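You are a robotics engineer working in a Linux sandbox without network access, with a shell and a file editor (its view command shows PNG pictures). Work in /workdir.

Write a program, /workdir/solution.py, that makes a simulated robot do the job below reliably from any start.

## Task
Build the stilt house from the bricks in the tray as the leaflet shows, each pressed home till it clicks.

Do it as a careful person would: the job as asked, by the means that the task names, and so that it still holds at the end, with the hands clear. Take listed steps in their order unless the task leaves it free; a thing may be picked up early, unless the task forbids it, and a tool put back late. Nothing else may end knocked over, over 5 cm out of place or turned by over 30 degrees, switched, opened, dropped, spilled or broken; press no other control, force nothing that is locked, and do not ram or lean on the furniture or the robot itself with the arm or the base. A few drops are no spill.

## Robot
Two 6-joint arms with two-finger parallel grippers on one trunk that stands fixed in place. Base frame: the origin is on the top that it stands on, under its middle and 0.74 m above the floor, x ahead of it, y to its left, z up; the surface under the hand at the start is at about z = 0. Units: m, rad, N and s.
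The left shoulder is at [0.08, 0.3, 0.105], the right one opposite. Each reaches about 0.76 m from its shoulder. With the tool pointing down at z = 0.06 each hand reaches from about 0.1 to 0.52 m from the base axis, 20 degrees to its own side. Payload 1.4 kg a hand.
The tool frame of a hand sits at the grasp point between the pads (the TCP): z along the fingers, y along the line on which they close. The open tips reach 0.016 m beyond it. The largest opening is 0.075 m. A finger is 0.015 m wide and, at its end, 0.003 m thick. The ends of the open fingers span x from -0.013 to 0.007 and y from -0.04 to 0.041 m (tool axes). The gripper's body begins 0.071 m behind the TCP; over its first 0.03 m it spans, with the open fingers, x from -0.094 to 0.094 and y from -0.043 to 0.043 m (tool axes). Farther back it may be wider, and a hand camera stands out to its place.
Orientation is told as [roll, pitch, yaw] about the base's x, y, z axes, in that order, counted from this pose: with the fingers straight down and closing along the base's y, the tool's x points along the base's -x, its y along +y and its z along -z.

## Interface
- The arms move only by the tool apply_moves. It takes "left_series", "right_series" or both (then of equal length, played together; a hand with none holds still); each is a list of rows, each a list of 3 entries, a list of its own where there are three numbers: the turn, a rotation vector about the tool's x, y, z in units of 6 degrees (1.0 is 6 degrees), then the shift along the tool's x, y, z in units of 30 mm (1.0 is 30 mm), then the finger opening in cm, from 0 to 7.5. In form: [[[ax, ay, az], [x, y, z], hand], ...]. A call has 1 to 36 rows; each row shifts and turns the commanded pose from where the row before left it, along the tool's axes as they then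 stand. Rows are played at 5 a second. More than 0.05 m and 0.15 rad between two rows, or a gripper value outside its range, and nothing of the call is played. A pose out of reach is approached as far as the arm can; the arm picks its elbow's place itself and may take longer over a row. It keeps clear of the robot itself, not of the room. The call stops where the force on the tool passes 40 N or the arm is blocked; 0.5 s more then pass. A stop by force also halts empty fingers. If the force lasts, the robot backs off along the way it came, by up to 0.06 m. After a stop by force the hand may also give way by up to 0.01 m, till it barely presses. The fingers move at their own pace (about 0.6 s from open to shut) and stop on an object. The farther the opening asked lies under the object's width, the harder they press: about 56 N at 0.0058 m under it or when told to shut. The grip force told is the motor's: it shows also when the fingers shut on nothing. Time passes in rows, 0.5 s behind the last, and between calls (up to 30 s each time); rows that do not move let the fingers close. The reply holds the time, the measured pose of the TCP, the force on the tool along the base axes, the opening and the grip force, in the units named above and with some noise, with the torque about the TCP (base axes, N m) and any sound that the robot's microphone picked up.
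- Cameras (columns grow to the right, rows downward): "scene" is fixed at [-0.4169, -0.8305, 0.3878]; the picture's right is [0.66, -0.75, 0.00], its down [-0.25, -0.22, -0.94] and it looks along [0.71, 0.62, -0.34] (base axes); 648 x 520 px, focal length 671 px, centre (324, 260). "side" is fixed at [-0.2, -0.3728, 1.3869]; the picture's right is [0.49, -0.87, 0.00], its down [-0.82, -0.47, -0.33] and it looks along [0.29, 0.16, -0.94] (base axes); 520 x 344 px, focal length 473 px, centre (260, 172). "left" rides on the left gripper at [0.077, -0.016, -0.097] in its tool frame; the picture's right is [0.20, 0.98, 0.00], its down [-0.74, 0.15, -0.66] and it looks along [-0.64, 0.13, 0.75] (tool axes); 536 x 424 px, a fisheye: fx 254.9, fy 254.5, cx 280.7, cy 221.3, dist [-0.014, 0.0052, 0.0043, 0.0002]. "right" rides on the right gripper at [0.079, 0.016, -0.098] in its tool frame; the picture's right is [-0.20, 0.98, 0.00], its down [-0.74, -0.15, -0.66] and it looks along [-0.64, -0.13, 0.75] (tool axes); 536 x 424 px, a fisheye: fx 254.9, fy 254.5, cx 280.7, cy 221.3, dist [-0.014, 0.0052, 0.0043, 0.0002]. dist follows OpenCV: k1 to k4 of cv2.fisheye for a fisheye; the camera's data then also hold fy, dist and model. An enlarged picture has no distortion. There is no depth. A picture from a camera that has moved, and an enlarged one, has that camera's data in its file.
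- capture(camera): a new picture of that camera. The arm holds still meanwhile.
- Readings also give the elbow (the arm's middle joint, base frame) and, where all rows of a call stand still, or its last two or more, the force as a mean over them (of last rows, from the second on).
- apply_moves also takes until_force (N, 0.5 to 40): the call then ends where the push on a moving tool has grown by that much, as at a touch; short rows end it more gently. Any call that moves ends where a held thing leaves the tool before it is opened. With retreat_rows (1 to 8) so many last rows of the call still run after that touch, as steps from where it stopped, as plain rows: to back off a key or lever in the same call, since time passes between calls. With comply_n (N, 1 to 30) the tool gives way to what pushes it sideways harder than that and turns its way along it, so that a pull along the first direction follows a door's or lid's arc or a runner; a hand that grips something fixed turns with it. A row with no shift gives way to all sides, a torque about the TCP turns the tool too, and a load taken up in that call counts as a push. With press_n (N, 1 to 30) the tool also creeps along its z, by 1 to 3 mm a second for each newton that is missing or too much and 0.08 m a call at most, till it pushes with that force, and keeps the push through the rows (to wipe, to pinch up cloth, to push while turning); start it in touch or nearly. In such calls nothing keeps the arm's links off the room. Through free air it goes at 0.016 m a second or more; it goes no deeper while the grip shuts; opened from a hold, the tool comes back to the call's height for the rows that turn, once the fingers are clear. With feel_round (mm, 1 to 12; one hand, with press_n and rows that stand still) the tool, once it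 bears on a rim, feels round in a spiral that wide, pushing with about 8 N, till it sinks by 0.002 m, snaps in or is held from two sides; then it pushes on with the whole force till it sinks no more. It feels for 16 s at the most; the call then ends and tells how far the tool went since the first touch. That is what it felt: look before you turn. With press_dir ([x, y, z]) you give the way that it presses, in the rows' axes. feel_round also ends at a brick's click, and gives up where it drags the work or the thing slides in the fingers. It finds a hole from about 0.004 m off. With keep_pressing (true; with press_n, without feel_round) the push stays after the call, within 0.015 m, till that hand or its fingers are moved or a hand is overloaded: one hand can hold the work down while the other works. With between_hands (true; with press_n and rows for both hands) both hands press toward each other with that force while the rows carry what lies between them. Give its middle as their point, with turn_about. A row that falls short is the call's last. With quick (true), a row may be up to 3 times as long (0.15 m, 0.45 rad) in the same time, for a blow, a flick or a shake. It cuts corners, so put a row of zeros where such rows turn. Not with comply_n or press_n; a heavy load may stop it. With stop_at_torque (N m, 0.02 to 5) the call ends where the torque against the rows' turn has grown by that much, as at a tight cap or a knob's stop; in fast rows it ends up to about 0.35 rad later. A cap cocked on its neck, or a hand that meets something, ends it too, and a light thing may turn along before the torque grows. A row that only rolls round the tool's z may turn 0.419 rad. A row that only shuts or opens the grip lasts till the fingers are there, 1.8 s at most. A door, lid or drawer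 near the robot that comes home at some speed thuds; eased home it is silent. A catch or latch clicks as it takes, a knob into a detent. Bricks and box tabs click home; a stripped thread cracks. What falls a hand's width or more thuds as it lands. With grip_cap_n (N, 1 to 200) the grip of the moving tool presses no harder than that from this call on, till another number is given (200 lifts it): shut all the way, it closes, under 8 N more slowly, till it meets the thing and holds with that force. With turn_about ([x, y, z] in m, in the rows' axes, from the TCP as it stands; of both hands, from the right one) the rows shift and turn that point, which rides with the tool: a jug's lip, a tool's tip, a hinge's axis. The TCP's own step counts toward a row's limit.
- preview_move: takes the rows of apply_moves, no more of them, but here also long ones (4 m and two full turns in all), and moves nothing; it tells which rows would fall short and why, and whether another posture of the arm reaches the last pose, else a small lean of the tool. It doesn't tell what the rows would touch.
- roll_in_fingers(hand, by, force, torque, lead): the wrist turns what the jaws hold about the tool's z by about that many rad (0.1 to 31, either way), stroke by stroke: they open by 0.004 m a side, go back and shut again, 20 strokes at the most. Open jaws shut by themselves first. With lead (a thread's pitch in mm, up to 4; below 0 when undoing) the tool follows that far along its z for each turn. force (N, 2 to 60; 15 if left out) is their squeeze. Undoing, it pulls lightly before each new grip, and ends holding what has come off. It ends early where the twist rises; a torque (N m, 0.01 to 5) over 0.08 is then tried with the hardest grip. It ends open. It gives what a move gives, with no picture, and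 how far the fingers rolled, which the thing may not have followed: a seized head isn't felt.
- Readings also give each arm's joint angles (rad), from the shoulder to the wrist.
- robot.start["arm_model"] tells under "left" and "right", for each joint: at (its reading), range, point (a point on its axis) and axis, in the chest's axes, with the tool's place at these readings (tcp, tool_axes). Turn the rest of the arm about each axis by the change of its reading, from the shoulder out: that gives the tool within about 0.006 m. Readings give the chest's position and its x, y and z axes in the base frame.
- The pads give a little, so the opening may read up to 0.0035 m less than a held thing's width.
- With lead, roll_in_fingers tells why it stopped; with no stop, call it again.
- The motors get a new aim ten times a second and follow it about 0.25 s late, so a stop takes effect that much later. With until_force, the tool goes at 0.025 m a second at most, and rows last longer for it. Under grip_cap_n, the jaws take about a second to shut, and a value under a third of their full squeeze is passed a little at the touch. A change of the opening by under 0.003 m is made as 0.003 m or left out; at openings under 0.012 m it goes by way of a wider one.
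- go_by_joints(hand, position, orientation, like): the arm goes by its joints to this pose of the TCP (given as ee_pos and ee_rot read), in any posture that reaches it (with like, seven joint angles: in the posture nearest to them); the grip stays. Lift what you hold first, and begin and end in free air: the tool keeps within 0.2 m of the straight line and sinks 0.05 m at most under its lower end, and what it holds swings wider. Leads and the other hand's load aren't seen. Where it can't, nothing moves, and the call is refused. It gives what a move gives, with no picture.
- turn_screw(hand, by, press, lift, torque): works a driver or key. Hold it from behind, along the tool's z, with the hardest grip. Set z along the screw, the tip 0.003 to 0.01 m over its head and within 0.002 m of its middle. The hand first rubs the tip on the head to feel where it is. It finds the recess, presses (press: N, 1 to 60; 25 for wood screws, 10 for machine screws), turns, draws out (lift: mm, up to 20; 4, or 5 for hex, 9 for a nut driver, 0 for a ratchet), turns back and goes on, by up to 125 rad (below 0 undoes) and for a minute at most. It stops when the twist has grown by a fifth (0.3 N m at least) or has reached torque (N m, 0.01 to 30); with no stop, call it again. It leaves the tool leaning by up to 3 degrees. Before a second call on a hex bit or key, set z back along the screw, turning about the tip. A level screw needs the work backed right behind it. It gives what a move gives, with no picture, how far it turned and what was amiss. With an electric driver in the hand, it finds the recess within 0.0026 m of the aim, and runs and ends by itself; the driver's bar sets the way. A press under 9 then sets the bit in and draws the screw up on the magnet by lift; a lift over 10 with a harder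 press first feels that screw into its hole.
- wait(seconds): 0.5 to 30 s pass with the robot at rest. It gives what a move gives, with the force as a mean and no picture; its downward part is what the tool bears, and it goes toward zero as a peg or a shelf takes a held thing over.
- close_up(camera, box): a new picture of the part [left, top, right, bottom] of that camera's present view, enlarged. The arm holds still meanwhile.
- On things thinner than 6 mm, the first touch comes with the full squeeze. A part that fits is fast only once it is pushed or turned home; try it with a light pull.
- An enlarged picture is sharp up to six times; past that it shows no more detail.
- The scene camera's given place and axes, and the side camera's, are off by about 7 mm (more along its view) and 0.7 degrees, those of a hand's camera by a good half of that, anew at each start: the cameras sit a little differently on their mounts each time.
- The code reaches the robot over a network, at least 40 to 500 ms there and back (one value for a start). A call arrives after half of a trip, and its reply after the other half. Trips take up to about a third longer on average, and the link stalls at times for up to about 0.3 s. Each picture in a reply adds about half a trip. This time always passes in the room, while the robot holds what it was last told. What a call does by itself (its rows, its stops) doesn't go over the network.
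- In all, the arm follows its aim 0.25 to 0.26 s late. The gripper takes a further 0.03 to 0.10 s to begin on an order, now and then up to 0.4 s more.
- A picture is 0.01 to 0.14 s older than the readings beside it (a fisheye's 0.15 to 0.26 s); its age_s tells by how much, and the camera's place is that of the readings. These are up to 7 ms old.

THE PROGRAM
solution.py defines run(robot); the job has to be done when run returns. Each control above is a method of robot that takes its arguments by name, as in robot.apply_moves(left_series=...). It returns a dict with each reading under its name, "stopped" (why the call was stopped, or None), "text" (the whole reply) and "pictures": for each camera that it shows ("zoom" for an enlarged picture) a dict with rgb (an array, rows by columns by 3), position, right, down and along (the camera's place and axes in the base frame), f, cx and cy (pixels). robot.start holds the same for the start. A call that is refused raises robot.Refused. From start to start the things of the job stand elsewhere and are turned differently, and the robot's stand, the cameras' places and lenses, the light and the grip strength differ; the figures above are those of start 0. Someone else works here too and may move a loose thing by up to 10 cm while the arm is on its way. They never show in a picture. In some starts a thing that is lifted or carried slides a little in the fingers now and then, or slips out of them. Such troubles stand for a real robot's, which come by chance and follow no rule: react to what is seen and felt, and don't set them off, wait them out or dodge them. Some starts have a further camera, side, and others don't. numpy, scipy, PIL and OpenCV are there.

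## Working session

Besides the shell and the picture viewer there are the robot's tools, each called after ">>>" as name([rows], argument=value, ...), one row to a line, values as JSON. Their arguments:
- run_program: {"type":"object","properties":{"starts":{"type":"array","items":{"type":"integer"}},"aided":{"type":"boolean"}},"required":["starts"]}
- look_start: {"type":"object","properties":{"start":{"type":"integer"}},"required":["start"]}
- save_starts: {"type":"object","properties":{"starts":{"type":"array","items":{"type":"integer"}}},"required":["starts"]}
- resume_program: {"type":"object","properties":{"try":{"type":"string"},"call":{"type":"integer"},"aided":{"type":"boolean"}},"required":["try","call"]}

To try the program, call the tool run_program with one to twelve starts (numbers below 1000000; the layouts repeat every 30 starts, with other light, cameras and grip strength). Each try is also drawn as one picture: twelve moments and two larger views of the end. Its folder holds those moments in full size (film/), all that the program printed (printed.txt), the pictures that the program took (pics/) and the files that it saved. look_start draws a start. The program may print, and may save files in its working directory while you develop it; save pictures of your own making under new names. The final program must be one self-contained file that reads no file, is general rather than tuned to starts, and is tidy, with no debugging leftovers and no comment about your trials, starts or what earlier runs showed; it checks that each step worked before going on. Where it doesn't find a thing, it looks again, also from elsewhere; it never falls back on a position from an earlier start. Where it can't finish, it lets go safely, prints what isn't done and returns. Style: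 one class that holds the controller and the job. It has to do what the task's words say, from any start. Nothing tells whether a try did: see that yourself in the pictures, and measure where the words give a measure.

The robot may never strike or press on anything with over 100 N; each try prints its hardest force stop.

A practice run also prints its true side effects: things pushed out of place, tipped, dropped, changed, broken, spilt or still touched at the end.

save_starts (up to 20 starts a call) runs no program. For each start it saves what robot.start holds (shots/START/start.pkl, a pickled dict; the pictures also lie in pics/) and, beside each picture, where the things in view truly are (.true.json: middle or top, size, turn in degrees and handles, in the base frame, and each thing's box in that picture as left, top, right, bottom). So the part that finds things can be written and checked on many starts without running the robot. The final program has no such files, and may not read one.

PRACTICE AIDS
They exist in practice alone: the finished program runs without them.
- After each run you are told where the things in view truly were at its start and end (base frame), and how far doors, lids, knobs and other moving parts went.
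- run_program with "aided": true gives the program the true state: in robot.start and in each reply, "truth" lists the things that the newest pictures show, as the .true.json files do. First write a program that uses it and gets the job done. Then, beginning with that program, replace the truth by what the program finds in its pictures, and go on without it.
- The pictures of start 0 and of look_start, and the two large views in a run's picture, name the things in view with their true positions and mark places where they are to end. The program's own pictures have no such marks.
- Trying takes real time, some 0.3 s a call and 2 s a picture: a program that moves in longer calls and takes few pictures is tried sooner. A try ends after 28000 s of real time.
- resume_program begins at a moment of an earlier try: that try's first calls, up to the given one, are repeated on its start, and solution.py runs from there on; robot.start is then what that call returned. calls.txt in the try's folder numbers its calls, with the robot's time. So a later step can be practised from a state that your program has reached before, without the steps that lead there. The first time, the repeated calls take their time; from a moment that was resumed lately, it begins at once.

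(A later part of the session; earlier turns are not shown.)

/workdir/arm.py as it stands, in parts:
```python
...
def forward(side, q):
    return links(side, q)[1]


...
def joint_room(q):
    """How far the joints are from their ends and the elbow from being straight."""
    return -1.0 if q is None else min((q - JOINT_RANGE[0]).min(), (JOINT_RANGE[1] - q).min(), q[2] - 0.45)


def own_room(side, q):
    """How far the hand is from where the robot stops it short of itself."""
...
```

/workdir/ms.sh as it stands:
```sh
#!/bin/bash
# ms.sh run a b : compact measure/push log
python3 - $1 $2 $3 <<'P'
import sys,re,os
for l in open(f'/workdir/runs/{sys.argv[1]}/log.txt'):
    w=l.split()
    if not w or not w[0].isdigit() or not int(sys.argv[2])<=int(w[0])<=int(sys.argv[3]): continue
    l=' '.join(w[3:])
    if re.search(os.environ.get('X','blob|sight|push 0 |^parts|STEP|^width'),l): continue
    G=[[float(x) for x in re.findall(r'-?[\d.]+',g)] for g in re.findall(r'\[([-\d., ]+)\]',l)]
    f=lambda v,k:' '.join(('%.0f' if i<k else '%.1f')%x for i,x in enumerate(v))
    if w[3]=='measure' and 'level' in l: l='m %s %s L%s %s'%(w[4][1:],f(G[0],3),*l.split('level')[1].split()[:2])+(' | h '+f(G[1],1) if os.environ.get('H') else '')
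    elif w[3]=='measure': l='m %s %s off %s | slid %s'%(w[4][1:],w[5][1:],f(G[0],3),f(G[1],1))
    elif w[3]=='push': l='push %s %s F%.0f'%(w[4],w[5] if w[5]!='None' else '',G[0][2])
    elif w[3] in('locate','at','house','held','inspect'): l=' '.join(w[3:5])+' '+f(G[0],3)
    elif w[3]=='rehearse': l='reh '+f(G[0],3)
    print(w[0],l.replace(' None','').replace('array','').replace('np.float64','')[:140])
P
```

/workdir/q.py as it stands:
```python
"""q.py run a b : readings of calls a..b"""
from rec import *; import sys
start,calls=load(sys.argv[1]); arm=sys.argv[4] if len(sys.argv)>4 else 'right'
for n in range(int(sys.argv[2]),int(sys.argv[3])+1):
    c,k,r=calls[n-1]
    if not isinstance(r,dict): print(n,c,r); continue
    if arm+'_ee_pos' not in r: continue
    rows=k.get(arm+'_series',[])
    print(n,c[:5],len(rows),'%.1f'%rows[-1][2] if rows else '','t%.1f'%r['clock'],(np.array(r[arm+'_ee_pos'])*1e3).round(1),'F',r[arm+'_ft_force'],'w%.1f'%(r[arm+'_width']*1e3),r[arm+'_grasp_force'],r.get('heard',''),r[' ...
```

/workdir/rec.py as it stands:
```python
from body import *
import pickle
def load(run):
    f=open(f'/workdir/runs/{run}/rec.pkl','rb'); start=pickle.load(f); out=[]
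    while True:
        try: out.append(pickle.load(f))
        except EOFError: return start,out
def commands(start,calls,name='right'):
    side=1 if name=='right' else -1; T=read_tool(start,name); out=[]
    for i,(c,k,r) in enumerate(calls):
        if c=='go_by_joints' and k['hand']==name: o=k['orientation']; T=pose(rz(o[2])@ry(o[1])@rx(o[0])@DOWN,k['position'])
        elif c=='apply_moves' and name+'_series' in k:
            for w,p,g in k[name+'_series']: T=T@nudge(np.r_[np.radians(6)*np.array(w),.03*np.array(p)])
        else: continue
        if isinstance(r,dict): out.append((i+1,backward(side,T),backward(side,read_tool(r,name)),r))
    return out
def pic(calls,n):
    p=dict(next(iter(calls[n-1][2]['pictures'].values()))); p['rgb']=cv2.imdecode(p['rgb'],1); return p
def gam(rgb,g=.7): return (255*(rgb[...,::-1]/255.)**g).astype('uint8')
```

```bash
cd /workdir; cat > ev.sh <<'E'
#!/bin/bash
# ev.sh run [n] : plan/trouble/set events
grep "PLAN\|TROUBLE\|SET\|Traceback\|Error" runs/$1/log.txt | sed 's/array//g; s/np.float64//g; s/ None//g; s/[][(),'"'"']//g; s/\.[0-9][0-9] / /g; s/PLAN [a-z]* //' | awk '{$2="";$3="";print}' | tr -s ' ' | cut -c1-90 | head -${2:-200}
E
chmod +x ev.sh; for r in 142 145 147 148; do echo "== $r"; ./ev.sh 027_start$r 60 | paste -sd'|' ; done
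```

```text
== 142
118 brown right direct 305 -322. 1.5 lean 0|755 TROUBLE the brown part doesnt go in|767 brown right direct 303 0 2.1 lean 0|915 TROUBLE the right arm was stopped stopped in row 3 right hand: the force on the tool p|929 brown right direct 400 -261.3 2.2 lean 0|1473 SET brown 1 -0.5|1473 brown right direct 300 -341.3 1.6 lean 0|1482 TROUBLE the fingers dont get down to the brown part|1491 brown right direct 298 -344 2.0 lean 0|1500 TROUBLE the fingers dont get down to the brown part|1509 brown right direct 307 -575.9 2.3 lean 0|1518 TROUBLE the fingers dont get down to the brown part|1527 brown right direct 298 -344 1.7 lean 0|1536 TROUBLE the fingers dont get down to the brown part|1545 brown right direct 298 -344 2.8 lean 0|1554 TROUBLE the fingers dont get down to the brown part|1563 brown right direct 304 -575 2.8 lean 0|1572 TROUBLE the fingers dont get down to the brown part|1581 brown right direct 299 -344 2.7 lean 0|1590 TROUBLE the fingers dont get down to the brown part|1599 brown right direct 400.7 -574 2.7 lean 14|1608 TROUBLE the fingers dont get down to the brown part|1618 brown right direct 394 -572 3.7 lean 14|1627 TROUBLE the fingers dont get down to the brown part|1637 brown right direct 304.5 -576 3.6 lean 0|1646 TROUBLE the fingers dont get down to the brown part|1655 brown right direct 298 -342 3.6 lean 14|1664 TROUBLE the fingers dont get down to the brown part|1673 brown right direct 306 -576 3.2 lean 0|1682 TROUBLE the fingers dont get down to the brown part|1691 brown right direct 306 -578.3 3.1 lean 0|1700 TROUBLE the fingers dont get down to the brown part|1709 brown right direct 299 -343 2.0 lean 0|1718 TROUBLE the fingers dont get down to the brown part
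== 145
118 brown right direct 194 -526.1 1.5 lean 0|155 SET brown 1 0.3|155 brown right direct 260 -619 1.6 lean 0|187 SET brown 1 0.1|187 brown right direct 383.5 -171 1.6 lean 0|211 SET brown 1 0.4|211 brown right direct 396 -583.2 1.9 lean 14|258 SET brown 1 -0.3|258 beige right direct 327 -64 1.8 lean 0|288 SET beige 1 0.3|288 beige right direct 327 -588 4.9 lean 0|317 SET beige 1 0.2|317 white right 295 -626.8 346 -730 0.9 lean 30|333 white right direct 295 -626.8 1.7 lean 0|365 SET white 1 0.2|365 False|399 white right direct -12 -109 3.2 lean 0|455 SET white 1 0.1|455 yellow right direct 180 -13 2.4 lean 14|510 SET yellow 1 0.3|510 yellow right direct 219 -119 5.9 lean 0|513 TROUBLE the yellow part isnt where it was|520 yellow right direct 223 -104 2.9 lean 14|1095 TROUBLE the yellow part doesnt go in|1107 yellow right direct 219 -465 2.6 lean 14|1140 SET yellow 1 -0.3|1140 red right direct 276 -168 1.8 lean 0|1204 SET red 1 -0.5|1204 red right direct 337 -462 2.2 lean 0|1232 SET red 1 -0.4|1232 black right direct 61 -614 2.2 lean 0|1265 SET black 1 -0.8|1265 grey right 335 -627 391 -658 3.2 lean 15|1283 grey right direct 335 -627 3.6 lean 27|1310 SET grey 1 0.7|1310 blue right direct 286 69.8 2.7 lean 0|1319 TROUBLE the fingers dont get down to the blue part|1328 blue right direct 281 85 3.1 lean 14|1870 TROUBLE the blue part doesnt go in|1883 blue right direct 259.2 -465 3.1 lean 0|1893 TROUBLE the fingers dont get down to the blue part|1901 blue right direct 271 -470 3.3 lean 14|2022 TROUBLE the blue part doesnt go in|2035 blue right direct 219 -445 3.6 lean 14|2044 TROUBLE the fingers dont get down to the blue part|2052 blue right direct 234 -452 4.1 lean 27|2061 TROUBLE the fingers dont get down to the blue part|2069 blue right direct 234 -451 3.7 lean 0|2078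 TROUBLE the fingers dont get down to the blue part|2086 blue right direct 233 -454 4.4 lean 0|2095 TROUBLE the fingers dont get down to the blue part|2103 blue right direct 240 -456 4.1 lean 14|2112 TROUBLE the fingers dont get down to the blue part|2120 blue right direct 239 -458.9 3.7 lean 0|2129 TROUBLE the fingers dont get down to the blue part|2137 blue right direct 239 -458.7 5.7 lean 14|2146 TROUBLE the fingers dont get down to the blue part|2154 blue right direct 240 -456 5.7 lean 14|2163 TROUBLE the fingers dont get down to the blue part|2171 blue right direct 240 -456 5.8 lean 27
== 147
119 brown right direct 301 -218 1.7 lean 0|567 SET brown 1 -0.3|567 brown right direct 309 -370.8 1.6 lean 0|594 SET brown 1 -0.1|594 brown right direct 298.7 -313 1.6 lean 0|743 SET brown 1 0.8|743 brown left 260.1 140 345 264 1.1 lean 0|760 brown right direct 260 140 2.0 lean 14|783 SET brown 1 1.1|783 beige right direct 371 -340.2 1.9 lean 0|817 SET beige 1 0.5|817 beige left 260.1 100 432 100 7.4 lean 0|834 beige right direct 260 100 5.0 lean 0|848 TROUBLE the beige part isnt between the fingers|856 beige right direct 258 102 5.7 lean 0|885 SET beige 1 0.1|885 white right direct 439 -275 2.1 lean 0|914 SET white 1 0.4|914 white right direct 65.5 140 2.9 lean 0|924 TROUBLE the right arm was stopped|932 white right direct 67. 137 3.6 lean 0|941 TROUBLE the right arm was stopped|942 TROUBLE it found no way there; nothing moved|950 white right direct 68 137 4.4 lean 0|959 TROUBLE the right arm was stopped|960 TROUBLE it found no way there; nothing moved|968 white right direct 66 136 4.0 lean 14|977 TROUBLE the right arm was stopped|978 TROUBLE it found no way there; nothing moved|986 white right direct 66 137 4.8 lean 0|995 TROUBLE the right arm was stopped|1003 white right direct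 65 137 5.4 lean 14|1012 TROUBLE the right arm was stopped|1013 TROUBLE it found no way there; nothing moved|1022 white left 260 120 66.4 137.6 4.3 lean 15|1038 white right direct 260 120 5.7 lean 14|1048 TROUBLE the fingers dont get down to the white part|1057 white right direct 261 120 4.8 lean 14|1066 TROUBLE the fingers dont get down to the white part|1075 white right direct 260 119 6.1 lean 14|1077 TROUBLE the white part has gone
== 148
117 brown right direct 319 -328 1.7 lean 0|165 SET brown 1 -0.3|165 brown right direct 455 -355 1.9 lean 14|194 SET brown 1 -0.3|194 brown right direct 206 -432 2.4 lean 0|224 SET brown 1 0.8|224 brown left 275 64.2 292 245 1.4 lean 0|240 brown right direct 275 64 1.8 lean 0|268 SET brown 1 0.5|268 beige right direct 423.9 -445 1.8 lean 0|303 TROUBLE the house isnt where it was|316 TROUBLE the right arm was stopped stopped in row 1 right hand: the force on the tool p|331 beige left 417 -73 409 136 2.0 lean 15|348 beige right direct 417 -73 3.4 lean 0|364 TROUBLE the house isnt where it was|377 beige right direct 362 -434 2.7 lean 0|395 TROUBLE the house isnt where it was|408 beige right direct 362 -434 3.4 lean 0|423 TROUBLE the house isnt where it was|436 beige right direct 402.7 -434 3.3 lean 14|448 TROUBLE the house isnt where it was|460 beige right direct 362 -434 2.7 lean 0|480 TROUBLE the house isnt where it was|493 beige right direct 382.7 -434 4.3 lean 0|517 TROUBLE the house isnt where it was|529 beige right direct 362 -434 5.4 lean 14|540 TROUBLE the house isnt where it was|552 beige right direct 362 -434 7.0 lean 0|565 TROUBLE the house isnt where it was|578 beige right direct 402.7 -434 4.6 lean 0|595 TROUBLE the house isnt where it was|608 beige right direct 362 -434 5.1 lean 14|620 TROUBLE the house isnt where it was|632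 beige right 422.7 -433.8 402.7 -434 4.2 lean 0
```

```bash
cd /workdir && ls -l --time-style=full-iso runs/027_*/log.txt runs/027_*/film.png | awk '{print $7,$9}'; H=1 ./ms.sh 027_start142 118 215 | cut -c1-90 | awk '/push/{printf " %s%s%s", $3, $4, $5; p=1; next} {if(p)print ""; p=0; print}'
```

```text
00:00:00.000000000 runs/027_start142/film.png
00:43:27.776784420 runs/027_start142/log.txt
00:00:00.000000000 runs/027_start145/film.png
01:02:11.412825488 runs/027_start145/log.txt
00:00:00.000000000 runs/027_start147/film.png
23:56:36.678546746 runs/027_start147/log.txt
00:00:00.000000000 runs/027_start148/film.png
23:21:34.768604853 runs/027_start148/log.txt
118 PLAN brown ('brown', 'right', 'direct', ([ 305.17, -322. ]), (1.5), 'lean 0')
121 locate 0.62 0 -0 -1 -3.9 0.2 0.6
123 locate 0.58 -0 -0 -3 0.4 -2.0 0.1
124 reh -2 5 3 0.4 -0.4 0.2
125 at grip -1 2 -4 -1.4 -0.2 -0.1
129 held 0.41 0 16 2 0.1 -0.4 -0.1
129 m .62 -8 -2 -1 10.8 -1.8 46.1 L41.5 F0 | h 0 -0.2 -1.1 0.1
130 reh -1 -1 -2 -0.8 1.8 0.1
131 m .57 -1 -3 8 2.8 -1.1 9.2 L4.7 F1 | h -7 0.7 -1.2 -0.4
133 m .57 5 -2 -2 0.9 1.9 3.0 L-1.6 F10 | h -0 0.3 -0.0 0.1
 6F11 12F18
136 m .57 4 -4 -2 0.9 1.9 3.0 L-1.5 F18 | h -0 -0.9 0.5 -0.9
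 18F23
138 m .57 4 -5 -2 0.9 1.9 3.0 L-1.5 F23 | h 1 -0.3 0.2 -0.4
 18F22 18F24 18F24 18F24 24F28
144 m .54 8 -9 -1 0.9 2.0 3.2 L-1.5 F28 | h -1 -1.3 -1.9 -3.5
 24F28 24F29 24F28 24F27 29F32
150 m .54 3 -7 -0 0.9 2.0 3.2 L-1.4 F32 | h 0 -0.6 -0.3 -0.8
 29F31 29F33 29F31 29F33 33F36
158 held 0.41 -0 11 2 0.1 -0.4 -0.2
158 m .63 -6 4 -9 13.6 1.0 47.8 L43.2 F-2 | h 5 -1.2 0.7 0.6
160 m .58 7 -3 3 1.4 0.4 2.9 L-1.7 F7 | h -5 1.0 -0.4 -0.6
 6F12 12F18
163 m .57 6 -4 4 1.4 0.4 3.0 L-1.6 F18 | h -1 -0.5 -0.1 -0.9
 18F24
165 m .56 6 -5 4 1.4 0.4 3.0 L-1.6 F24 | h -0 -0.3 0.0 -0.7
 18F24 18F24 18F25 18F23 24F27
171 m .55 4 -6 2 1.4 0.5 3.1 L-1.5 F27 | h 0 -1.7 -1.8 -3.5
 24F28 24F28 24F29 24F29 29F32
177 m .53 3 -4 2 1.4 0.5 3.1 L-1.4 F32 | h 0 -0.3 -0.0 -0.4
 29F32 29F33 29F32 29F33 33F36
185 held 0.42 0 10 2 0.1 -0.4 -0.2
185 m .62 -5 5 -9 13.7 1.0 47.1 L42.6 F-2 | h 4 -0.8 0.3 0.6
187 m .56 8 -3 3 1.7 0.5 2.9 L-1.7 F8 | h -4 1.1 -0.4 -0.6
 6F12 12F18
190 m .55 7 -4 4 1.7 0.5 2.9 L-1.7 F18 | h -1 -0.7 0.1 -0.9
 18F24
192 m .57 6 -5 4 1.7 0.5 2.9 L-1.7 F24 | h -0 -0.1 0.0 -0.4
 18F24 18F24 18F24 18F24 24F28
198 m .56 7 -7 2 1.7 0.7 3.1 L-1.6 F28 | h 1 -1.5 -1.5 -3.6
 24F29 24F28 24F28 24F27 29F32
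204 m .55 4 -4 2 1.7 0.7 3.1 L-1.5 F32 | h -0 -0.5 -0.5 -0.6
 29F32 29F34 29F33 29F33 33F36
212 held 0.41 0 8 2 0.1 -0.4 -0.2
212 m .62 -3 6 -8 14.0 -0.1 47.1 L42.5 F-2 | h 4 -1.0 0.2 0.6
214 m .57 7 1 5 1.1 -0.0 2.9 L-1.7 F7 | h -5 1.2 -0.1 -0.8
 6F13
```

```bash
cd /workdir && cat > lv.py <<'P'
"""lv.py run [a b]: per insertion, the sequence of landings (level) and pushes, compactly"""
import sys,re
a,b=(int(x) for x in sys.argv[2:4]) if len(sys.argv)>2 else (0,99999)
out=''; prev=''
for l in open(f'/workdir/runs/{sys.argv[1]}/log.txt'):
    w=l.split()
    if len(w)<4 or not w[0].isdigit() or not a<=int(w[0])<=b: continue
    G=[[float(x) for x in re.findall(r'-?[\d.]+',g)] for g in re.findall(r'\[([-\d., ]+)\]',l)]
    if w[3]=='PLAN':
        if out: print(out[:int(sys.argv[4]) if len(sys.argv)>4 else 420])
        out='%s %s %s:'%(w[0],w[4],'direct' in l and l.split('lean')[1].strip(" ')\n"))
    elif w[3]=='measure':
        L=float(l.split('level')[1].split()[0]); F=l.split('level')[1].split()[1]
        if L>15: out+=' |'
        elif prev=='push' : out+='=%.1f'%L
        elif prev!='rehearse': out+=' (%.1f,%.1f %.0f)%.1f%s'%(G[0][3],G[0][4],G[0][2],L,F.lower())
    elif w[3]=='push':
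        if w[4]!='0' and not (prev=='push' and w[4]==last) and not (prev=='measure' and w[4]==last) : out+=' P'+w[4]
        elif w[4]!='0': out+='~'
        if w[5]!='None': out+='*'+w[5][0]
        last=w[4]
    elif w[3] in('SET','TROUBLE'): out+=' '+' '.join(w[3:8])
    prev=w[3]
print(out[:420])
P
for r in 145 147 148; do python3 lv.py 027_start$r | grep -v "False:\|: TROUBLE"; done
```

```text
Traceback (most recent call last):
  File "/workdir/lv.py", line 18, in <module>
    if w[4]!='0' and not (prev=='push' and w[4]==last) and not (prev=='measure' and w[4]==last) : out+=' P'+w[4]
                                                                                          ^^^^
NameError: name 'last' is not defined. Did you mean: 'list'?
Traceback (most recent call last):
  File "/workdir/lv.py", line 18, in <module>
    if w[4]!='0' and not (prev=='push' and w[4]==last) and not (prev=='measure' and w[4]==last) : out+=' P'+w[4]
                                                                                          ^^^^
NameError: name 'last' is not defined. Did you mean: 'list'?
Traceback (most recent call last):
  File "/workdir/lv.py", line 18, in <module>
    if w[4]!='0' and not (prev=='push' and w[4]==last) and not (prev=='measure' and w[4]==last) : out+=' P'+w[4]
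                                                                                          ^^^^
NameError: name 'last' is not defined. Did you mean: 'list'?
```

```bash
cd /workdir && sed -i "s/^out=''; prev=''/out=''; prev=''; last=''/" lv.py; for r in 145 147 148; do python3 lv.py 027_start$r | grep -v "False:\|: TROUBLE\|:$"; done
```

```text
118 brown 0: | (-1.1,2.5 -1)0.0f9 (-0.5,-0.6 1)-0.0f10 (-0.4,-1.5 1)0.0f10 (-0.0,-0.5 -1)-0.1f10 P6 P12=0.0 | (-0.9,1.3 -6)0.1f9 (0.2,0.4 -1)-1.1f7 P6 P12*c SET brown 1 0.3
155 brown 0: | (3.1,-0.3 -1)-0.5f9 (-0.7,1.2 1)0.2f10 (0.2,-0.2 -1)-1.0f6 P6 P12=-3.9 P18=-3.8~*c SET brown 1 0.1
187 brown 0: | (-0.3,-3.0 1)-0.5f8 (-0.1,-0.5 -1)-1.1f7 P6 P12*c SET brown 1 0.4
211 brown 14: | (-0.6,2.4 -4)-1.1f9 (1.0,0.6 -2)-0.2f10 (-1.1,0.1 6)0.0f10 (-0.6,-0.5 2)-0.2f9 (1.5,-0.6 -1)0.1f10 (-0.6,-1.3 2)-0.1f10 (0.3,-0.9 -4)-0.1f7 (-0.2,-0.9 -1)-0.1f10 | (-2.0,2.0 -2)0.2f9 (-0.2,-1.0 -2)-0.1f9 (1.7,-0.0 -5)0.1f11 (0.0,0.3 -1)-1.2f7 P6 P12*c SET brown 1 -0.3
258 beige 0: | (0.6,1.2 -2)-0.3f8 (-0.1,-0.0 -6)-1.0f8 P6 P12=-1.8 P18=-4.2 P24=-4.2~*c SET beige 1 0.3
288 beige 0: | (1.4,-0.1 -1)0.1f10 (-0.4,-2.0 -6)1.6f13 (0.1,-0.2 -6)-1.0f9 P6 P12=-1.2 P18*c SET beige 1 0.2
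333 white 0: | (-1.4,0.8 -1)0.2f9 (-1.8,-0.3 -0)-0.2f10 (-1.2,-1.1 4)-0.1f10 (1.4,0.8 -3)-0.1f10 (-0.3,0.1 -2)-1.1f7 P6 P12*c SET white 1 0.2
399 white 0: | (2.2,-0.3 1)2.1f12 (1.3,-0.1 0)2.0f12 (2.1,0.4 -2)2.0f14 (0.8,0.2 0)1.9f13 (-0.4,0.4 -4)1.7f13 (-0.2,0.4 -4)1.7f14 (-1.2,-0.6 1)1.4f14 P6 P12=1.0 | (2.0,2.1 -6)-0.3f12 | (1.6,1.7 -7)-0.3f11 (-0.1,0.7 -2)-0.3f12 (-0.7,0.1 -0)-1.9f9 P6 P12=-4.2 P18=-4.3~~*c SET white 1 0.1
455 yellow 14: | (-1.0,4.2 -4)-1.3f10 P6 P12=-1.4 P18=-1.5~~~~ P24=-1.4~~~~ P29=-1.5~~~~ P33 | (-0.3,2.2 0)0.7f9 (-1.4,1.8 2)0.3f12 (-0.2,1.3 3)0.2f11 (-0.4,-0.4 1)-1.2f8 P6 P12*c SET yellow 1 0.3
520 yellow 14: | (0.7,-0.2 2)-2.0f10 P6 P12=-2.1 P18=-2.6~~~~ P24=-2.9~~~~ P29=-3.1~~~~ P33 (-0.9,-0.5 2)-1.2f-1 | (-1.5,-0.1 -0)-2.0f8 P6 P12=-2.1 P18=-2.5~~~~ P24=-2.8~~~~ P29=-2.9~~~~ P33 | (-1.2,-0.3 -8)-1.8f8 P6 P12=-2.3 P18=-2.6~~~~ P24=-2.9~~~~ P29=-2.9~~~~ P33 | (-1.6,-0.1 -2)-2.2f9 P6 P12=-2.3 P18=-2.4~~~~ P24=-2.9~~~~ P29 | (-2.1,-0.2 -6)-2.3f9 P6 P12=-2.4 P18=-2.6~~~~ P24=-3.0~~~~ P29=-3.0~~~~ P33 | (-1.2,
1107 yellow 14: | (1.5,0.4 -3)-0.3f8 (1.8,0.4 5)-0.2f8 (1.0,1.0 3)0.1f10 (0.7,0.6 -2)-0.0f10 (-0.5,0.8 1)-0.5f8 (-0.6,0.7 10)-1.1f11 P6 P12*c SET yellow 1 -0.3
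1140 red 0: | (0.6,1.7 1)-0.3f10 (-0.7,-0.6 3)0.0f9 (0.7,0.4 1)-0.2f7 (-0.5,-0.4 -4)0.1f8 (1.2,0.3 -7)-0.2f9 (0.3,1.1 -1)0.0f8 (-0.8,-0.1 -1)0.1f8 (-0.3,0.4 -4)0.1f8 P6 P12=0.1 | (0.8,1.1 -3)-0.1f8 (-0.5,-0.1 2)0.0f7 P6 P12=0.1 | (1.0,1.0 -6)0.0f9 (-0.9,-0.2 -1)0.1f8 (-0.7,-0.3 -8)0.1f9 (0.3,0.5 0)-0.3f9 P6 P12=-1.4 P18*c SET red 1 -0.5
1204 red 0: | (0.2,-0.1 -0)-1.4f10 P6 P12=-1.8 P18*c SET red 1 -0.4
1232 black 0: | (2.0,-2.6 -1)-0.9f9 (-0.6,-1.0 -4)-0.2f9 (1.0,0.6 -2)0.0f10 (1.0,-0.4 1)-1.0f10 P6 P12=-1.2 P18*c SET black 1 -0.8
1283 grey 27: | (0.1,-3.2 -6)0.1f7 (1.3,-0.6 -5)0.0f8 (0.2,-0.1 4)-1.3f8 P6*c SET grey 1 0.7
1328 blue 14: | (-11.3,3.0 -8)-1.4f3 P6 P12=-1.8 P18=-1.9~~~~ P24=-1.5~~~~ P29=-1.2~~~~ P33 | (-4.4,2.9 -9)-1.7f4 P6 P12=-2.1 P18=-2.4~~~~ P24=-1.3~~~~ P29=-0.9~~~~ P33 | (-6.0,3.6 -14)-1.9f1 P6 P12=-2.7 P18=-2.6~~~~ P24=-2.0~~~~ P29=-1.5~~~~ P33 | (-4.1,2.5 -15)-2.0f3 P6 P12=-2.4 P18=-2.5~~~~ P24=-1.9~~~~ P29 | (-3.2,1.8 -9)-2.0f4 P6 P12=-2.2 P18=-2.5~~~~ P24=-1.6~~~~ P29 | (-3.1,1.9 -7)-2.2f5 P6 P12=-2.6 P18=-2.7~~
1901 blue 14: | (-18.4,3.9 -5)-2.3f9 P6 P12=-2.3 P18=-2.0~~~~ P24=-2.1~~~~ P29 | (-9.9,4.3 -5)-1.4f12 P6 P12=-1.4 P18=-1.2~~~~ P24=-1.7~~~~ P29 | (-11.1,1.4 -12)-0.6f11 P6 P12=-0.7 | (-11.0,2.7 -6)-0.4f12 (-11.9,1.3 3)-0.2f11 (-12.2,0.9 -5)-0.1f13 (-13.4,1.1 -0)-0.5f12 (-13.0,0.5 -1)-0.3f11 | (-9.7,3.0 -10)0.2f12 (-12.2,1.2 -2)0.2f12 (-13.2,1.1 -7)-0.2f13 (-12.2,0.6 0)0.2f11 (-11.0,0.5 0)0.1f12 (-12.9,0.9 4)-0.5f13 (
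119 brown 0: | (0.6,-0.3 3)-1.8f9 P6 P12=-2.0 P18=-2.0~~~~ P24=-2.1~~~~ P29=-2.3~~~~ P33 | (-2.1,1.8 -9)-1.4f7 P6 P12=-1.6 P18=-1.6~~~~ P24=-1.8~~~~ P29=-1.9~~~~ P33 | (-1.3,1.4 -11)-1.7f7 P6 P12=-1.9 P18=-1.9~~~~ P24=-2.0~~~~ P29=-2.2~~~~ P33 | (-1.1,2.3 -10)-1.6f7 P6 P12=-1.8 P18=-1.8~~~~ P24=-1.9~~~~ P29=-2.2~~~~ P33 | (-1.6,1.6 -9)-1.5f8 P6 P12=-1.7 P18=-1.7~~~~ P24=-1.9~~~~ P29=-2.1~~~~ P33 | (-1.4,2.0 -8)-1.6f9
567 brown 0: | (-2.2,0.5 -4)-0.7f10 (0.3,0.9 -2)0.1f8 (-0.4,-0.0 -4)-1.3f9 P6*c SET brown 1 -0.1
594 brown 0: | (0.9,0.1 -2)-1.5f8 P6 P12=-1.4 P18=-1.4~~~~ P24=-1.5~~~~ P29=-1.5~~~~ P33 | (-0.5,1.7 -7)-1.4f8 P6 P12=-1.4 P18=-1.4~~~~ P24=-1.5~~~~ P29=-1.5~~~~ P33 | (-0.3,0.9 -6)-1.4f6 P6 P12=-1.4 P18=-1.4~~~~ P24=-1.4~~~~ P29=-1.5~~~~ P33 | (0.1,1.7 -5)-1.4f8 P6 P12=-1.4 P18=-1.4~~~~ P24=-1.4~~~~ P29=-1.4~~~~ P33 | (-0.5,1.3 -2)-0.0f9 (0.9,-0.9 -1)0.1f9 (0.9,2.1 -2)-0.0f10 (1.2,1.6 -4)-0.0f10 | (-1.5,-1.0 -6)0.1f
760 brown 14: | (-1.4,1.4 -8)0.5f12 (-0.2,0.5 0)-0.2f12 P6*c SET brown 1 1.1
783 beige 0: | (1.6,1.1 5)0.0f11 (0.0,0.1 -5)-1.0f11 P6 P12=-1.4 P18=-4.3 P24=-4.9~~*c SET beige 1 0.5
856 beige 0: | (-0.5,-1.6 4)0.0f10 (-0.2,-0.0 -7)-0.9f10 P6 P12=-1.2 P18=-3.5 P24*c SET beige 1 0.1
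885 white 0: (-5.1,-2.2 -7)14.7f-2 (-1.4,0.5 -3)0.0f4 (0.1,-0.1 -4)-1.1f4 P6 P12*c SET white 1 0.4
117 brown 0: | (-1.0,0.2 2)-0.9f9 P6 P12=-1.0 P18=-1.0~~~~ P24=-1.4~~~~ P29=-1.7~~~~ P33 | (-0.4,0.1 -2)-0.9f7 P6 P12*c SET brown 1 -0.3
165 brown 14: | (1.3,1.4 -2)-0.4f11 (-1.0,1.0 -5)-0.1f10 (-0.3,-0.8 2)-0.1f8 (-0.2,0.0 -1)-1.2f8 P6 P12*c SET brown 1 -0.3
194 brown 0: | (-1.2,-0.9 -5)-1.0f10 (-1.5,1.4 -0)-0.0f8 (1.1,0.1 1)0.1f10 (-0.4,-1.6 -2)0.1f9 (-0.3,-0.1 1)-1.3f8 P6 P12*c SET brown 1 0.8
240 brown 0: | (-2.0,0.3 -0)0.5f9 (-0.8,0.8 3)0.0f9 (1.1,-0.5 1)-0.2f9 (-0.2,-0.0 -1)-1.0f7 P6 P12*c SET brown 1 0.5
268 beige 0: | (2.0,0.1 2)2.8f11 (-1.0,-0.7 2)2.7f13 (0.8,0.9 1)2.8f14 (0.3,-0.1 -2)1.7f14 (0.3,-0.1 -3)1.6f14 (0.3,-0.1 -3)1.6f13 (0.3,-0.1 -3)1.5f13 P6 P12=1.3 TROUBLE the house isn't where TROUBLE the right arm was
348 beige 0: | TROUBLE the house isn't where
377 beige 0: | TROUBLE the house isn't where
408 beige 0: | TROUBLE the house isn't where
460 beige 0: | (-2.8,-3.4 5)5.9f14 | TROUBLE the house isn't where
493 beige 0: | (-3.2,-2.6 8)5.8f14 | (-2.1,-3.6 -0)5.3f14 TROUBLE the house isn't where
552 beige 0: | TROUBLE the house isn't where
578 beige 0: | TROUBLE the house isn't where
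```

```bash
cd /workdir && ./ms.sh 027_start142 1468 1500 | cut -c1-80; python3 q.py 027_start142 1474 1483 | cut -c1-120; ./ms.sh 027_start145 1308 1345 | cut -c1-80;  python3 q.py 027_start145 1311 1320 | cut -c1-120; python3 - <<'P'
import pickle,glob
from job import *
np.set_printoptions(precision=0,suppress=True,linewidth=200)
for f in sorted(glob.glob('runs/027_start14[25]/state_*.pkl'),key=lambda f:(f[:17],int(f.split('_')[-1][:-4]))):
    a=pickle.load(open(f,'rb'))['right']; print(f[14:],a.lag[0]*1e3,a.lag[1]*1e3)
P
```

```text
1468 m .56 8 -10 -1 0.2 -0.1 0.6 L-4.0 F25
1469 push 24 click F25
1473 inspect 0.55 3 -1 0 -0.4 0.1 -0.6
1473 SET brown 1 -0.5
1473 PLAN brown ('brown', 'right', 'direct', ([ 300.01, -341.3 ]), (1.6), 'lean 
1476 locate 0.62 -0 -0 -5 -1.4 -3.0 -0.7
1478 locate 0.62 -0 -0 5 0.4 -0.0 0.2
1479 reh 7 -8 6 7.9 0.1 -7.2
1480 reh 9 -7 2 7.5 0.3 -7.0
1481 reh 6 -4 4 6.7 0.5 -6.1
1482 at grip -4 11 -3 -7.8 -0.8 6.8
1482 TROUBLE the fingers don't get down to the brown part
1486 house 0.58 -3 2 4 -0.7 1.3 -0.9
1491 PLAN brown ('brown', 'right', 'direct', ([ 298.98, -344.32]), (2.0), 'lean 
1494 locate 0.63 0 -0 -2 -0.2 0.1 -0.3
1496 locate 0.62 -0 -0 2 -0.4 -0.1 -0.0
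1497 reh 8 -7 4 7.8 0.8 -6.7
1498 reh 11 -5 4 8.4 0.5 -5.8
1499 reh 6 -7 6 7.5 0.6 -6.7
1500 at grip -6 10 -7 -7.3 -0.4 7.2
1500 TROUBLE the fingers don't get down to the brown part
1474 apply 19 4.6 t1911.1 [ 293.9 -336.2   79.3] F [3.9, -0.5, 0.1] w45.6 0.0   
1477 apply 5 4.6 t1913.3 [ 291.9 -338.9   58.4] F [-0.1, 1.6, 1.7] w45.6 0.0   
1479 apply 10 4.6 t1916.3 [ 292.  -338.9   51.1] F [0.3, -1.1, 1.6] w45.6 0.1   
1480 apply 10 4.6 t1919.0 [ 292.5 -338.9   50.9] F [0.4, -1.3, 1.9] w45.6 0.1   
1481 apply 10 4.6 t1921.6 [ 293.2 -339.2   50. ] F [0.6, -1.3, 2.1] w45.6 0.1   
1482 apply 12 4.6 t1924.7 [ 292.2 -338.2   33.4] F [-0.2, -0.8, 1.7] w45.6 0.0   
1483 apply 5 4.6 t1926.3 [ 287.5 -332.9   79.6] F [0.5, -1.0, -2.1] w45.6 0.1   
1310 inspect 0.52 3 -1 0 0.6 -0.1 0.7
1310 SET grey 1 0.7
1310 PLAN blue ('blue', 'right', 'direct', ([286.97, 69.8 ]), (2.7), 'lean 0')
1313 locate 0.49 0 0 38 -3.6 15.1 0.3
1315 locate 0.52 0 0 6 -1.5 0.6 0.6
1316 reh -1 -21 -7 -1.2 7.8 -6.9
1317 reh -1 -20 -5 -1.2 7.9 -6.5
1318 reh -8 -13 -2 0.8 9.0 -2.2
1319 at grip 5 22 5 1.7 -8.6 13.0
1319 TROUBLE the fingers don't get down to the blue part
1323 house 0.44 -3 2 -3 -0.3 -0.2 -1.4
1328 PLAN blue ('blue', 'right', 'direct', ([281.87, 85.57]), (3.1), 'lean 14')
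1331 locate 0.48 0 0 -4 -0.6 -1.8 1.2
1333 locate 0.49 0 0 5 1.0 -0.8 0.0
1334 reh 3 -7 -2 2.5 3.5 -3.6
1335 reh 5 -7 -2 -0.5 2.1 -4.8
1336 reh -6 10 0 3.8 2.2 1.1
1337 at grip -6 13 6 3.6 0.8 2.4
1338 at grip -8 11 4 2.3 -0.8 2.0
1339 at grip -2 11 6 2.3 0.4 -1.1
1344 held 0.45 -1 -3 7 -2.2 -0.7 0.2
1344 m .51 3 4 -1 -7.1 16.1 49.9 L45.4 F2
1345 reh -6 11 -1 -1.6 9.9 -1.6
1311 apply 24 4.2 t1729.4 [284.5  59.4  82.1] F [-1.1, -1.6, 1.6] w41.7 0.0   
1314 apply 5 4.6 t1731.3 [282.9  74.4  61. ] F [-0.6, -3.1, -0.6] w45.6 0.0   
1316 apply 10 4.6 t1734.0 [278.2  78.1  51.7] F [0.6, 1.3, 1.6] w45.6 0.0   
1317 apply 10 4.6 t1736.6 [278.1  78.1  51.3] F [-0.4, 0.4, 1.5] w45.6 0.1   
1318 apply 10 4.6 t1739.1 [277.1  76.   47. ] F [-1.7, -1.1, 0.4] w45.6 0.0   
1319 apply 12 4.6 t1742.1 [277.4  78.2  40.6] F [1.8, 5.8, 4.4] w45.6 0.0   
1320 apply 5 4.6 t1743.7 [275.1  77.4  73.3] F [0.2, 2.6, 0.1] w45.6 0.1   
142/state_118.pkl [ -5. -22. -12. -11. -11. -11.] [ 6. 15. 14.  9. 13. 12.]
142/state_1473.pkl [ -9. -22. -12. -10. -10. -13.] [ 5. 10. 14.  9.  8.  8.]
145/state_118.pkl [ -5. -22. -12. -11. -11. -11.] [ 6. 15. 14.  9. 13. 12.]
145/state_155.pkl [ -9. -22. -12. -10. -12. -11.] [ 8. 12. 13.  9. 10. 11.]
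145/state_187.pkl [ -8. -22. -12. -14. -13.  -9.] [ 8. 14. 15.  9.  7. 10.]
145/state_211.pkl [ -8. -22. -12. -12. -13.  -9.] [10. 12. 15.  9. 10. 12.]
145/state_258.pkl [ -7. -22. -12. -14. -11.  -9.] [ 8. 19. 11.  9. 10. 11.]
145/state_288.pkl [-10. -22. -12. -16. -10. -11.] [ 6. 16. 11.  9.  8.  9.]
145/state_317.pkl [-10. -22. -12. -20.  -9. -11.] [ 5. 14. 17.  9.  9. 10.]
145/state_365.pkl [-11. -29. -12. -23. -12. -10.] [ 3. 16. 21.  9. 10.  9.]
145/state_455.pkl [-11. -29. -12. -20. -12. -10.] [ 5.  9. 25.  9. 10.  9.]
145/state_510.pkl [ -8. -29. -12. -21. -10.  -8.] [ 8.  6. 23.  9. 12. 12.]
145/state_1140.pkl [ -8. -22. -12.  -8. -10.  -6.] [ 9. -1. 15.  9. 14. 13.]
145/state_1204.pkl [ -8. -22. -12.  -5. -10.  -6.] [11.  7.  7.  9. 13. 17.]
145/state_1232.pkl [ -9. -24. -12.  -5. -13.  -7.] [13.  6. 12.  9. 12. 18.]
145/state_1265.pkl [ -0. -24. -12.  -5.  -7.   1.] [13.  6. 10.  9. 12. 18.]
145/state_1310.pkl [  5. -40. -12.  -9. -20.   4.] [13. -4. 18.  9. 12. 18.]
```

```bash
cd /workdir && cat > t38.py <<'P'
from rec import *; import sys
np.set_printoptions(precision=1,suppress=True,linewidth=200)
start,calls=load(sys.argv[1]); out=[]
for n,c,q,r in commands(start,calls):
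    if c is None or q is None: continue
    if calls[n-1][0]=='go_by_joints': print(n,'resync')
    if np.abs(r['right_ft_force']).max()<4: out.append(np.r_[n,(c-q)*1e3,(forward(1,c)-forward(1,q))[:3,3]*1e3])
out=np.array(out)
for a in range(0,int(out[-1,0]),int(sys.argv[2])):
    m=out[(out[:,0]>=a)&(out[:,0]<a+int(sys.argv[2]))]
    if len(m): print(a,len(m),np.median(m[:,1:],0))
print(calls[1481][1]['right_series'][:2]); print(calls[1481][2]['text'][:900])
P
python3 t38.py 027_start142 150; python3 t38.py 027_start145 200 | head -14
```

```text
1 resync
916 resync
0 32 [  1.8  12.2 -11.    2.7  -0.5  -5.4   0.6  -0.3   0.2]
150 12 [-1.6 -5.6 -8.8  3.6  1.1 -1.4  1.8  0.8  3.3]
300 12 [ -7.6 -10.   -5.2   2.8  -2.   -4.1   2.2  -0.5   3.3]
450 10 [-16.1 -11.5  -4.8   1.1  -5.5 -12.2   3.   -1.6   3.2]
600 12 [-24.5  -9.9  -9.1   6.  -11.5 -19.9   4.2  -2.5   3.9]
750 27 [-30.7   4.7  -0.   -3.  -15.2 -27.    5.5  -4.4  -1.5]
900 27 [-0.4  5.9  3.5 -6.8 -1.2 -0.8 -0.   0.4 -1.2]
1050 12 [ -9.1 -10.6  -1.7  -2.2  -3.1 -11.2   2.6  -0.6   2.4]
1200 14 [-19.5  -6.1   8.4 -10.8  -8.5 -24.5   3.3  -2.8  -1. ]
1350 29 [-22.6  11.2   5.1 -27.5 -13.8 -24.1   4.4  -4.   -9.6]
1500 70 [-12.6  44.9 -13.2 -17.8 -14.  -14.6   3.8  -4.8 -11.8]
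1650 31 [ -9.4  56.2 -16.1 -16.   -9.1  -5.6   5.2  -4.3 -12.1]
[[[-0.3437422036729305, -0.3108253712737555, -0.11108931657372947], [0.006679747197894474, -0.017011859523300792, -0.7664057443255444], 4.5600000000000005], [[-0.14855460478375832, 0.3570747209273532, -0.12433887951580117], [-0.03918458810156696, -0.11969831059565525, 0.005884052970517769], 4.5600000000000005]]
clock: 1924.7
left_ee_pos: [0.1632, 0.4661, 0.1556]
left_ee_rot: [0.08, -0.021, 1.005]
left_ft_force: [0.3, -0.6, 0.4]
left_torque: [-0.02, -0.01, -0.02]
left_width: 0.0
left_grasp_force: 45.6
left_joint angles: [-0.956, -0.134, 0.0, 1.829, 1.431, 1.653, 0.049]
left_elbow: [0.0509, 0.2871, 0.3672]
right_ee_pos: [0.2922, -0.3382, 0.0334]
right_ee_rot: [0.007, 0.007, -0.554]
right_ft_force: [-0.2, -0.8, 1.7]
right_torque: [0.06, 0.07, 0.06]
right_width: 0.0456
right_grasp_force: 0.0
right_joint angles: [-0.229, 0.091, 0.0, 2.103, 0.951, 1.562, 0.325]
right_elbow: [0.1028, -0.3101, 0.3679]
right joints allow a turn about the tool's z of: [1.745, -2.618]
chest position: [0.0, -0.0002, 0.1052]
chest axes: [[1.0, 0.0, 0.0], [0.0, 1.0, 0.0], [0.0, 0.0, 1.0]]
stops so far: 1, the hardest at 40 N
1 resync
0 56 [-1.5  7.9  4.7 -5.9 -1.2 -0.4 -0.3  0.6  0.2]
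200 51 [ -2.8  -1.9   8.8 -13.9  -0.2   0.1   0.2  -0.7  -3.4]
400 42 [  3.1  -1.4  17.5 -18.3   9.7   5.7  -0.3  -0.7  -2.3]
600 14 [-2.3 -3.4  5.3 -4.6  1.4 -2.2 -0.3 -0.7 -1.4]
800 16 [ 0.6  1.4  4.9 -1.7  0.7  0.3 -0.7 -0.1 -1.2]
1000 40 [-0.3 -1.5  5.  -3.3  0.9  2.4 -1.   0.2 -1.6]
1200 61 [ 4.7 -2.   7.   1.3 -5.5  5.8 -1.2  2.6 -3.2]
1400 19 [  7.8 -27.5 -17.7  27.8  -4.1   7.6   0.    3.2  13.7]
1600 10 [  1.3 -42.5 -29.5  46.8  -5.3   0.4  -2.    2.1  18.1]
1800 35 [  2.4 -32.4  -2.8  38.6  -5.4  -3.5  -5.5   4.7   8.9]
2000 81 [  3.3 -45.   -8.7  58.2   0.1   1.7  -7.2   6.3  13.8]
2200 2 [ -1.2 -44.9 -31.   69.3   7.7  -3.3  -7.2   6.3  19.2]
[[[-0.04760196522185647, -0.04112710834948341, 0.028350280569766004], [-0.09345310987323349, 0.11923699070798266, 0.013265936124285185], 0.0], [[-0.04696808860565002, -0.04178593043317956, 0.02864105040711037], [-0.09455618951200914, 0.11854081722182941, 0.014895639921793057], 0.0]]
```

```bash
cd /workdir && cat > t39.py <<'P'
from rec import *; import sys
np.set_printoptions(precision=0,suppress=True,linewidth=200)
start,calls=load(sys.argv[1]); a,b=map(int,sys.argv[2:4])
for n,c,q,r in commands(start,calls):
    if a<=n<=b and np.abs(r['right_ft_force']).max()<9: print(n,len(calls[n-1][1].get('right_series',[])),(c-q)*1e3,(forward(1,c)-forward(1,q))[:3,3]*1e3,'room %.2f own %.3f'%(joint_room(c),own_room(1,c)),np.array(r['right_ee_pos'])*1e3,[k for k in r if k not in K] if (K:=set(calls[4][2])) else '')
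P
python3 t39.py 027_start145 1228 1318 | cut -c1-150
```

```text
1229 4 [ 5. -8. -5.  7.  3.  7.] [0. 1. 3.] room 0.31 own 0.094 [ 318. -308.   92.] ["right joints allow a turn about the tool's z of"]
1230 2 [ 3. -9. -5.  6.  1.  5.] [0. 1. 3.] room 0.31 own 0.094 [ 318. -308.   92.] ["right joints allow a turn about the tool's z of"]
1231 5 [  3. -19. -18.  16.   0.   6.] [0. 1. 9.] room 0.21 own 0.092 [ 318. -308.  116.] ["right joints allow a turn about the tool's z of"]
1233 15 [-10.   4.   2. -12.   2. -12.] [-4. -2. -2.] room 0.36 own 0.116 [  53. -611.   75.] ["right joints allow a turn about the tool's z of"]
1236 5 [-13.   4.  25. -10. -12. -12.] [-3.  5. -7.] room 0.46 own 0.120 [  54. -612.   47.] ["right joints allow a turn about the tool's z of"]
1238 10 [-14.   8.  24. -14. -12. -12.] [-3.  5. -8.] room 0.51 own 0.123 [  55. -612.   36.] ["right joints allow a turn about the tool's z of"]
1239 10 [-14.   7.  23. -13. -13. -12.] [-3.  5. -7.] room 0.51 own 0.123 [  54. -611.   33.] ["right joints allow a turn about the tool's z of"]
1240 11 [-14.  13.  20. -17. -14. -10.] [-2.  4. -9.] room 0.56 own 0.125 [  53. -609.   22.] ["right joints allow a turn about the tool's z of"]
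1241 12 [-13.   5.  37. -31. -10. -12.] [ -3.   5. -10.] room 0.56 own 0.126 [  53. -610.   22.] ["right joints allow a turn about the tool's z of"]
1242 12 [-11.  10.  35. -30. -13. -10.] [ -2.   6. -11.] room 0.57 own 0.126 [  52. -610.   22.] ["right joints allow a turn about the tool's z of"]
1243 2 [ -9.   9.  36. -24. -22.  -9.] [  0.   7. -11.] room 0.57 own 0.126 [  50. -612.   21.] ["right joints allow a turn about the tool's z of"]
1244 6 [-11. -44.  11.   1. -10. -10.] [-2.  2. 11.] room 0.33 own 0.115 [  50. -616.   76.] ["right joints allow a turn about the tool's z of"]
1245 24 [ 18. -17.   8.  13.   0.   4.] [-6.  3.  2.] room 0.14 own 0.108 [ 285. -303.  135.] ["right joints allow a turn about the tool's z of"]
1247 10 [  1.  11.   4.  -2. -12.  -1.] [-1.  2. -4.] room 0.23 own 0.114 [ 291. -306.  116.] ["right joints allow a turn about the tool's z of"]
1248 10 [ 2.  4. 10. -3. -4.  4.] [-2.  1. -3.] room 0.22 own 0.116 [ 293. -303.  118.] ["right joints allow a turn about the tool's z of"]
1250 10 [ -2.  10.  27. -33. -13.  -1.] [  1.   2. -10.] room 0.27 own 0.115 [ 291. -304.  114.] ["right joints allow a turn about the tool's z of"]
1252 10 [ -7.   8.  33. -38. -13.  -9.] [  0.   0. -11.] room 0.27 own 0.117 [ 293. -301.  114.] ["right joints allow a turn about the tool's z of"]
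1262 4 [ 5. -9. -2.  1. -4.  9.] [-0.  2.  2.] room 0.25 own 0.117 [ 293. -303.  110.] ["right joints allow a turn about the tool's z of"]
1263 2 [10. -8. -2.  1. -4. 12.] [-1.  3.  2.] room 0.25 own 0.117 [ 293. -305.  110.] ["right joints allow a turn about the tool's z of"]
1264 4 [ 11. -10. -28.  18.   0.  11.] [2. 3. 9.] room 0.17 own 0.119 [ 292. -306.  130.] ["right joints allow a turn about the tool's z of"]
1266 19 [ -3.   8.   9. -17.  -7.  19.] [ 2. -1. -6.] room 0.30 own 0.143 [ 383. -660.   79.] ["right joints allow a turn about the tool's z of"]
1269 5 [  8. -44.  24. -13.  -6.  14.] [ 4.  4. 14.] room 0.42 own 0.166 [ 385. -652.   42.] ["right joints allow a turn about the tool's z of"]
1271 10 [ -6. -43.  43. -23.  -8.  -1.] [-3.  0.  9.] room 0.41 own 0.165 [ 389. -653.   47.] ["right joints allow a turn about the tool's z of"]
1272 10 [ -7. -52.  44. -23.  -8.  -6.] [-3. -0. 12.] room 0.43 own 0.167 [ 388. -652.   43.] ["right joints allow a turn about the tool's z of"]
1273 10 [ -9. -51.  33. -20. -11.  -7.] [-2. -2. 15.] room 0.43 own 0.168 [ 386. -651.   41.] ["right joints allow a turn about the tool's z of"]
1274 12 [ -6.  -2.  42. -25. -12.  -6.] [ -4.   3. -10.] room 0.52 own 0.184 [ 385. -654.   23.] ["right joints allow a turn about the tool's z of"]
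1275 13 [ -6. -39.  27. -30. -13.  -3.] [ 1. -3. 11.] room 0.51 own 0.183 [ 382. -651.   24.] ["right joints allow a turn about the tool's z of"]
1276 13 [ -5. -39.  27. -28. -10.  -5.] [ 1. -3. 11.] room 0.51 own 0.183 [ 382. -651.   24.] ["right joints allow a turn about the tool's z of"]
1277 2 [ -4. -38.  25. -18. -10.   1.] [ 0. -1. 11.] room 0.51 own 0.183 [ 383. -653.   24.] ["right joints allow a turn about the tool's z of"]
1278 6 [-5.  8.  4.  5. -9. -2.] [-2.  1. -5.] room 0.28 own 0.141 [ 384. -656.   79.] ["right joints allow a turn about the tool's z of"]
1279 20 [ -2. -48.  31.   7.  13.  21.] [-7.  3. 12.] room 0.10 own 0.193 [ 329. -625.   71.] ["right joints allow a turn about the tool's z of"]
1281 11 [  8.  10.  41. -34.   9.  22.] [ -1.   4. -14.] room 0.29 own 0.226 [ 331. -625.   23.] ["right joints allow a turn about the tool's z of"]
1282 2 [  5.  12.  38. -49.   6.  21.] [  1.  -0. -14.] room 0.29 own 0.226 [ 328. -620.   23.] ["right joints allow a turn about the tool's z of"]
1283 6 [  6. -39.  -3.  12.   8.  10.] [ 0.  1. 16.] room 0.09 own 0.192 [ 332. -622.   76.] ["right joints allow a turn about the tool's z of"]
1284 35 [ -7. -44.  28. -13. -16.  -4.] [-2.  2. 11.] room 0.27 own 0.215 [ 321. -631.   67.] ["right joints allow a turn about the tool's z of"]
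1287 4 [  4. -43.  35. -18. -14.  11.] [1. 5. 8.] room 0.34 own 0.223 [ 327. -625.   52.] ["right joints allow a turn about the tool's z of"]
1289 10 [ -8.   4.  23. -15. -13.  -6.] [-3.  1. -7.] room 0.37 own 0.227 [ 324. -624.   39.] ["right joints allow a turn about the tool's z of"]
1290 10 [-10.  -3.  39. -22. -17.  -5.] [-4.  3. -8.] room 0.37 own 0.227 [ 327. -627.   43.] ["right joints allow a turn about the tool's z of"]
1291 11 [ -6.   2.  32. -17. -13.  -3.] [-3.  4. -8.] room 0.43 own 0.233 [ 326. -627.   28.] ["right joints allow a turn about the tool's z of"]
1292 2 [ -6.   2.  32. -14. -12.  -4.] [-4.  4. -8.] room 0.43 own 0.233 [ 326. -627.   28.] ["right joints allow a turn about the tool's z of"]
1293 6 [-10. -37.  -4.  11. -16.  -6.] [-2. -0. 16.] room 0.22 own 0.208 [ 328. -630.   81.] ["right joints allow a turn about the tool's z of"]
1294 10 [ 13. -34.  14.  12.   4.   3.] [-4.  5.  4.] room 0.09 own 0.086 [ 262. -394.   74.] ["right joints allow a turn about the tool's z of"]
1296 10 [  5.  -6.  21. -19. -20.   6.] [-0.  5. -3.] room 0.16 own 0.078 [ 267. -382.   37.] ["right joints allow a turn about the tool's z of"]
1297 10 [  5.  -5.  13.  -6. -19.   4.] [-0.  5. -1.] room 0.17 own 0.081 [ 270. -380.   38.] ["right joints allow a turn about the tool's z of"]
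1298 10 [  7.  -4.  18.  -8. -20.   4.] [-1.  6. -2.] room 0.17 own 0.082 [ 272. -381.   41.] ["right joints allow a turn about the tool's z of"]
1300 10 [  8.   7.  31. -36. -23.   2.] [ 1.  6. -8.] room 0.18 own 0.080 [ 270. -381.   37.] ["right joints allow a turn about the tool's z of"]
1302 10 [  8.   4.  34. -38. -23.   2.] [ 0.  6. -8.] room 0.17 own 0.083 [ 273. -381.   37.] ["right joints allow a turn about the tool's z of"]
1304 10 [  8.  -1.  32. -33. -25.   6.] [-0.  7. -7.] room 0.18 own 0.083 [ 274. -381.   36.] ["right joints allow a turn about the tool's z of"]
1307 4 [  7. -26.   6.  -3.  -7.  16.] [1. 2. 4.] room 0.18 own 0.085 [ 273. -381.   33.] ["right joints allow a turn about the tool's z of"]
1308 2 [  8. -25.   5.  -1.  -6.  16.] [1. 3. 4.] room 0.18 own 0.085 [ 273. -381.   33.] ["right joints allow a turn about the tool's z of"]
1309 5 [  7. -29. -16.  18.  -4.  11.] [ 1.  2. 10.] room 0.18 own 0.099 [ 275. -382.   74.] ["right joints allow a turn about the tool's z of"]
1311 24 [ -0.  50. -52.  24.  -6.   2.] [ 1.  4. -8.] room 0.07 own 0.114 [284.  59.  82.] ["right joints allow a turn about the tool's z of"]
1314 5 [  6.  47. -69.  31.  10.  -5.] [ 1.  5. -4.] room 0.07 own 0.115 [283.  74.  61.] ["right joints allow a turn about the tool's z of"]
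1316 10 [ -7.  40. -33.  15.  -8.  -2.] [ 2.  0. -9.] room 0.12 own 0.124 [278.  78.  52.] ["right joints allow a turn about the tool's z of"]
1317 10 [ -7.  39. -33.  15.  -9.  -4.] [ 2.  0. -9.] room 0.12 own 0.124 [278.  78.  51.] ["right joints allow a turn about the tool's z of"]
1318 10 [ -6.  40. -53.  24.  -6.  -6.] [ 3.  3. -5.] room 0.12 own 0.124 [277.  76.  47.] ["right joints allow a turn about the tool's z of"]
```

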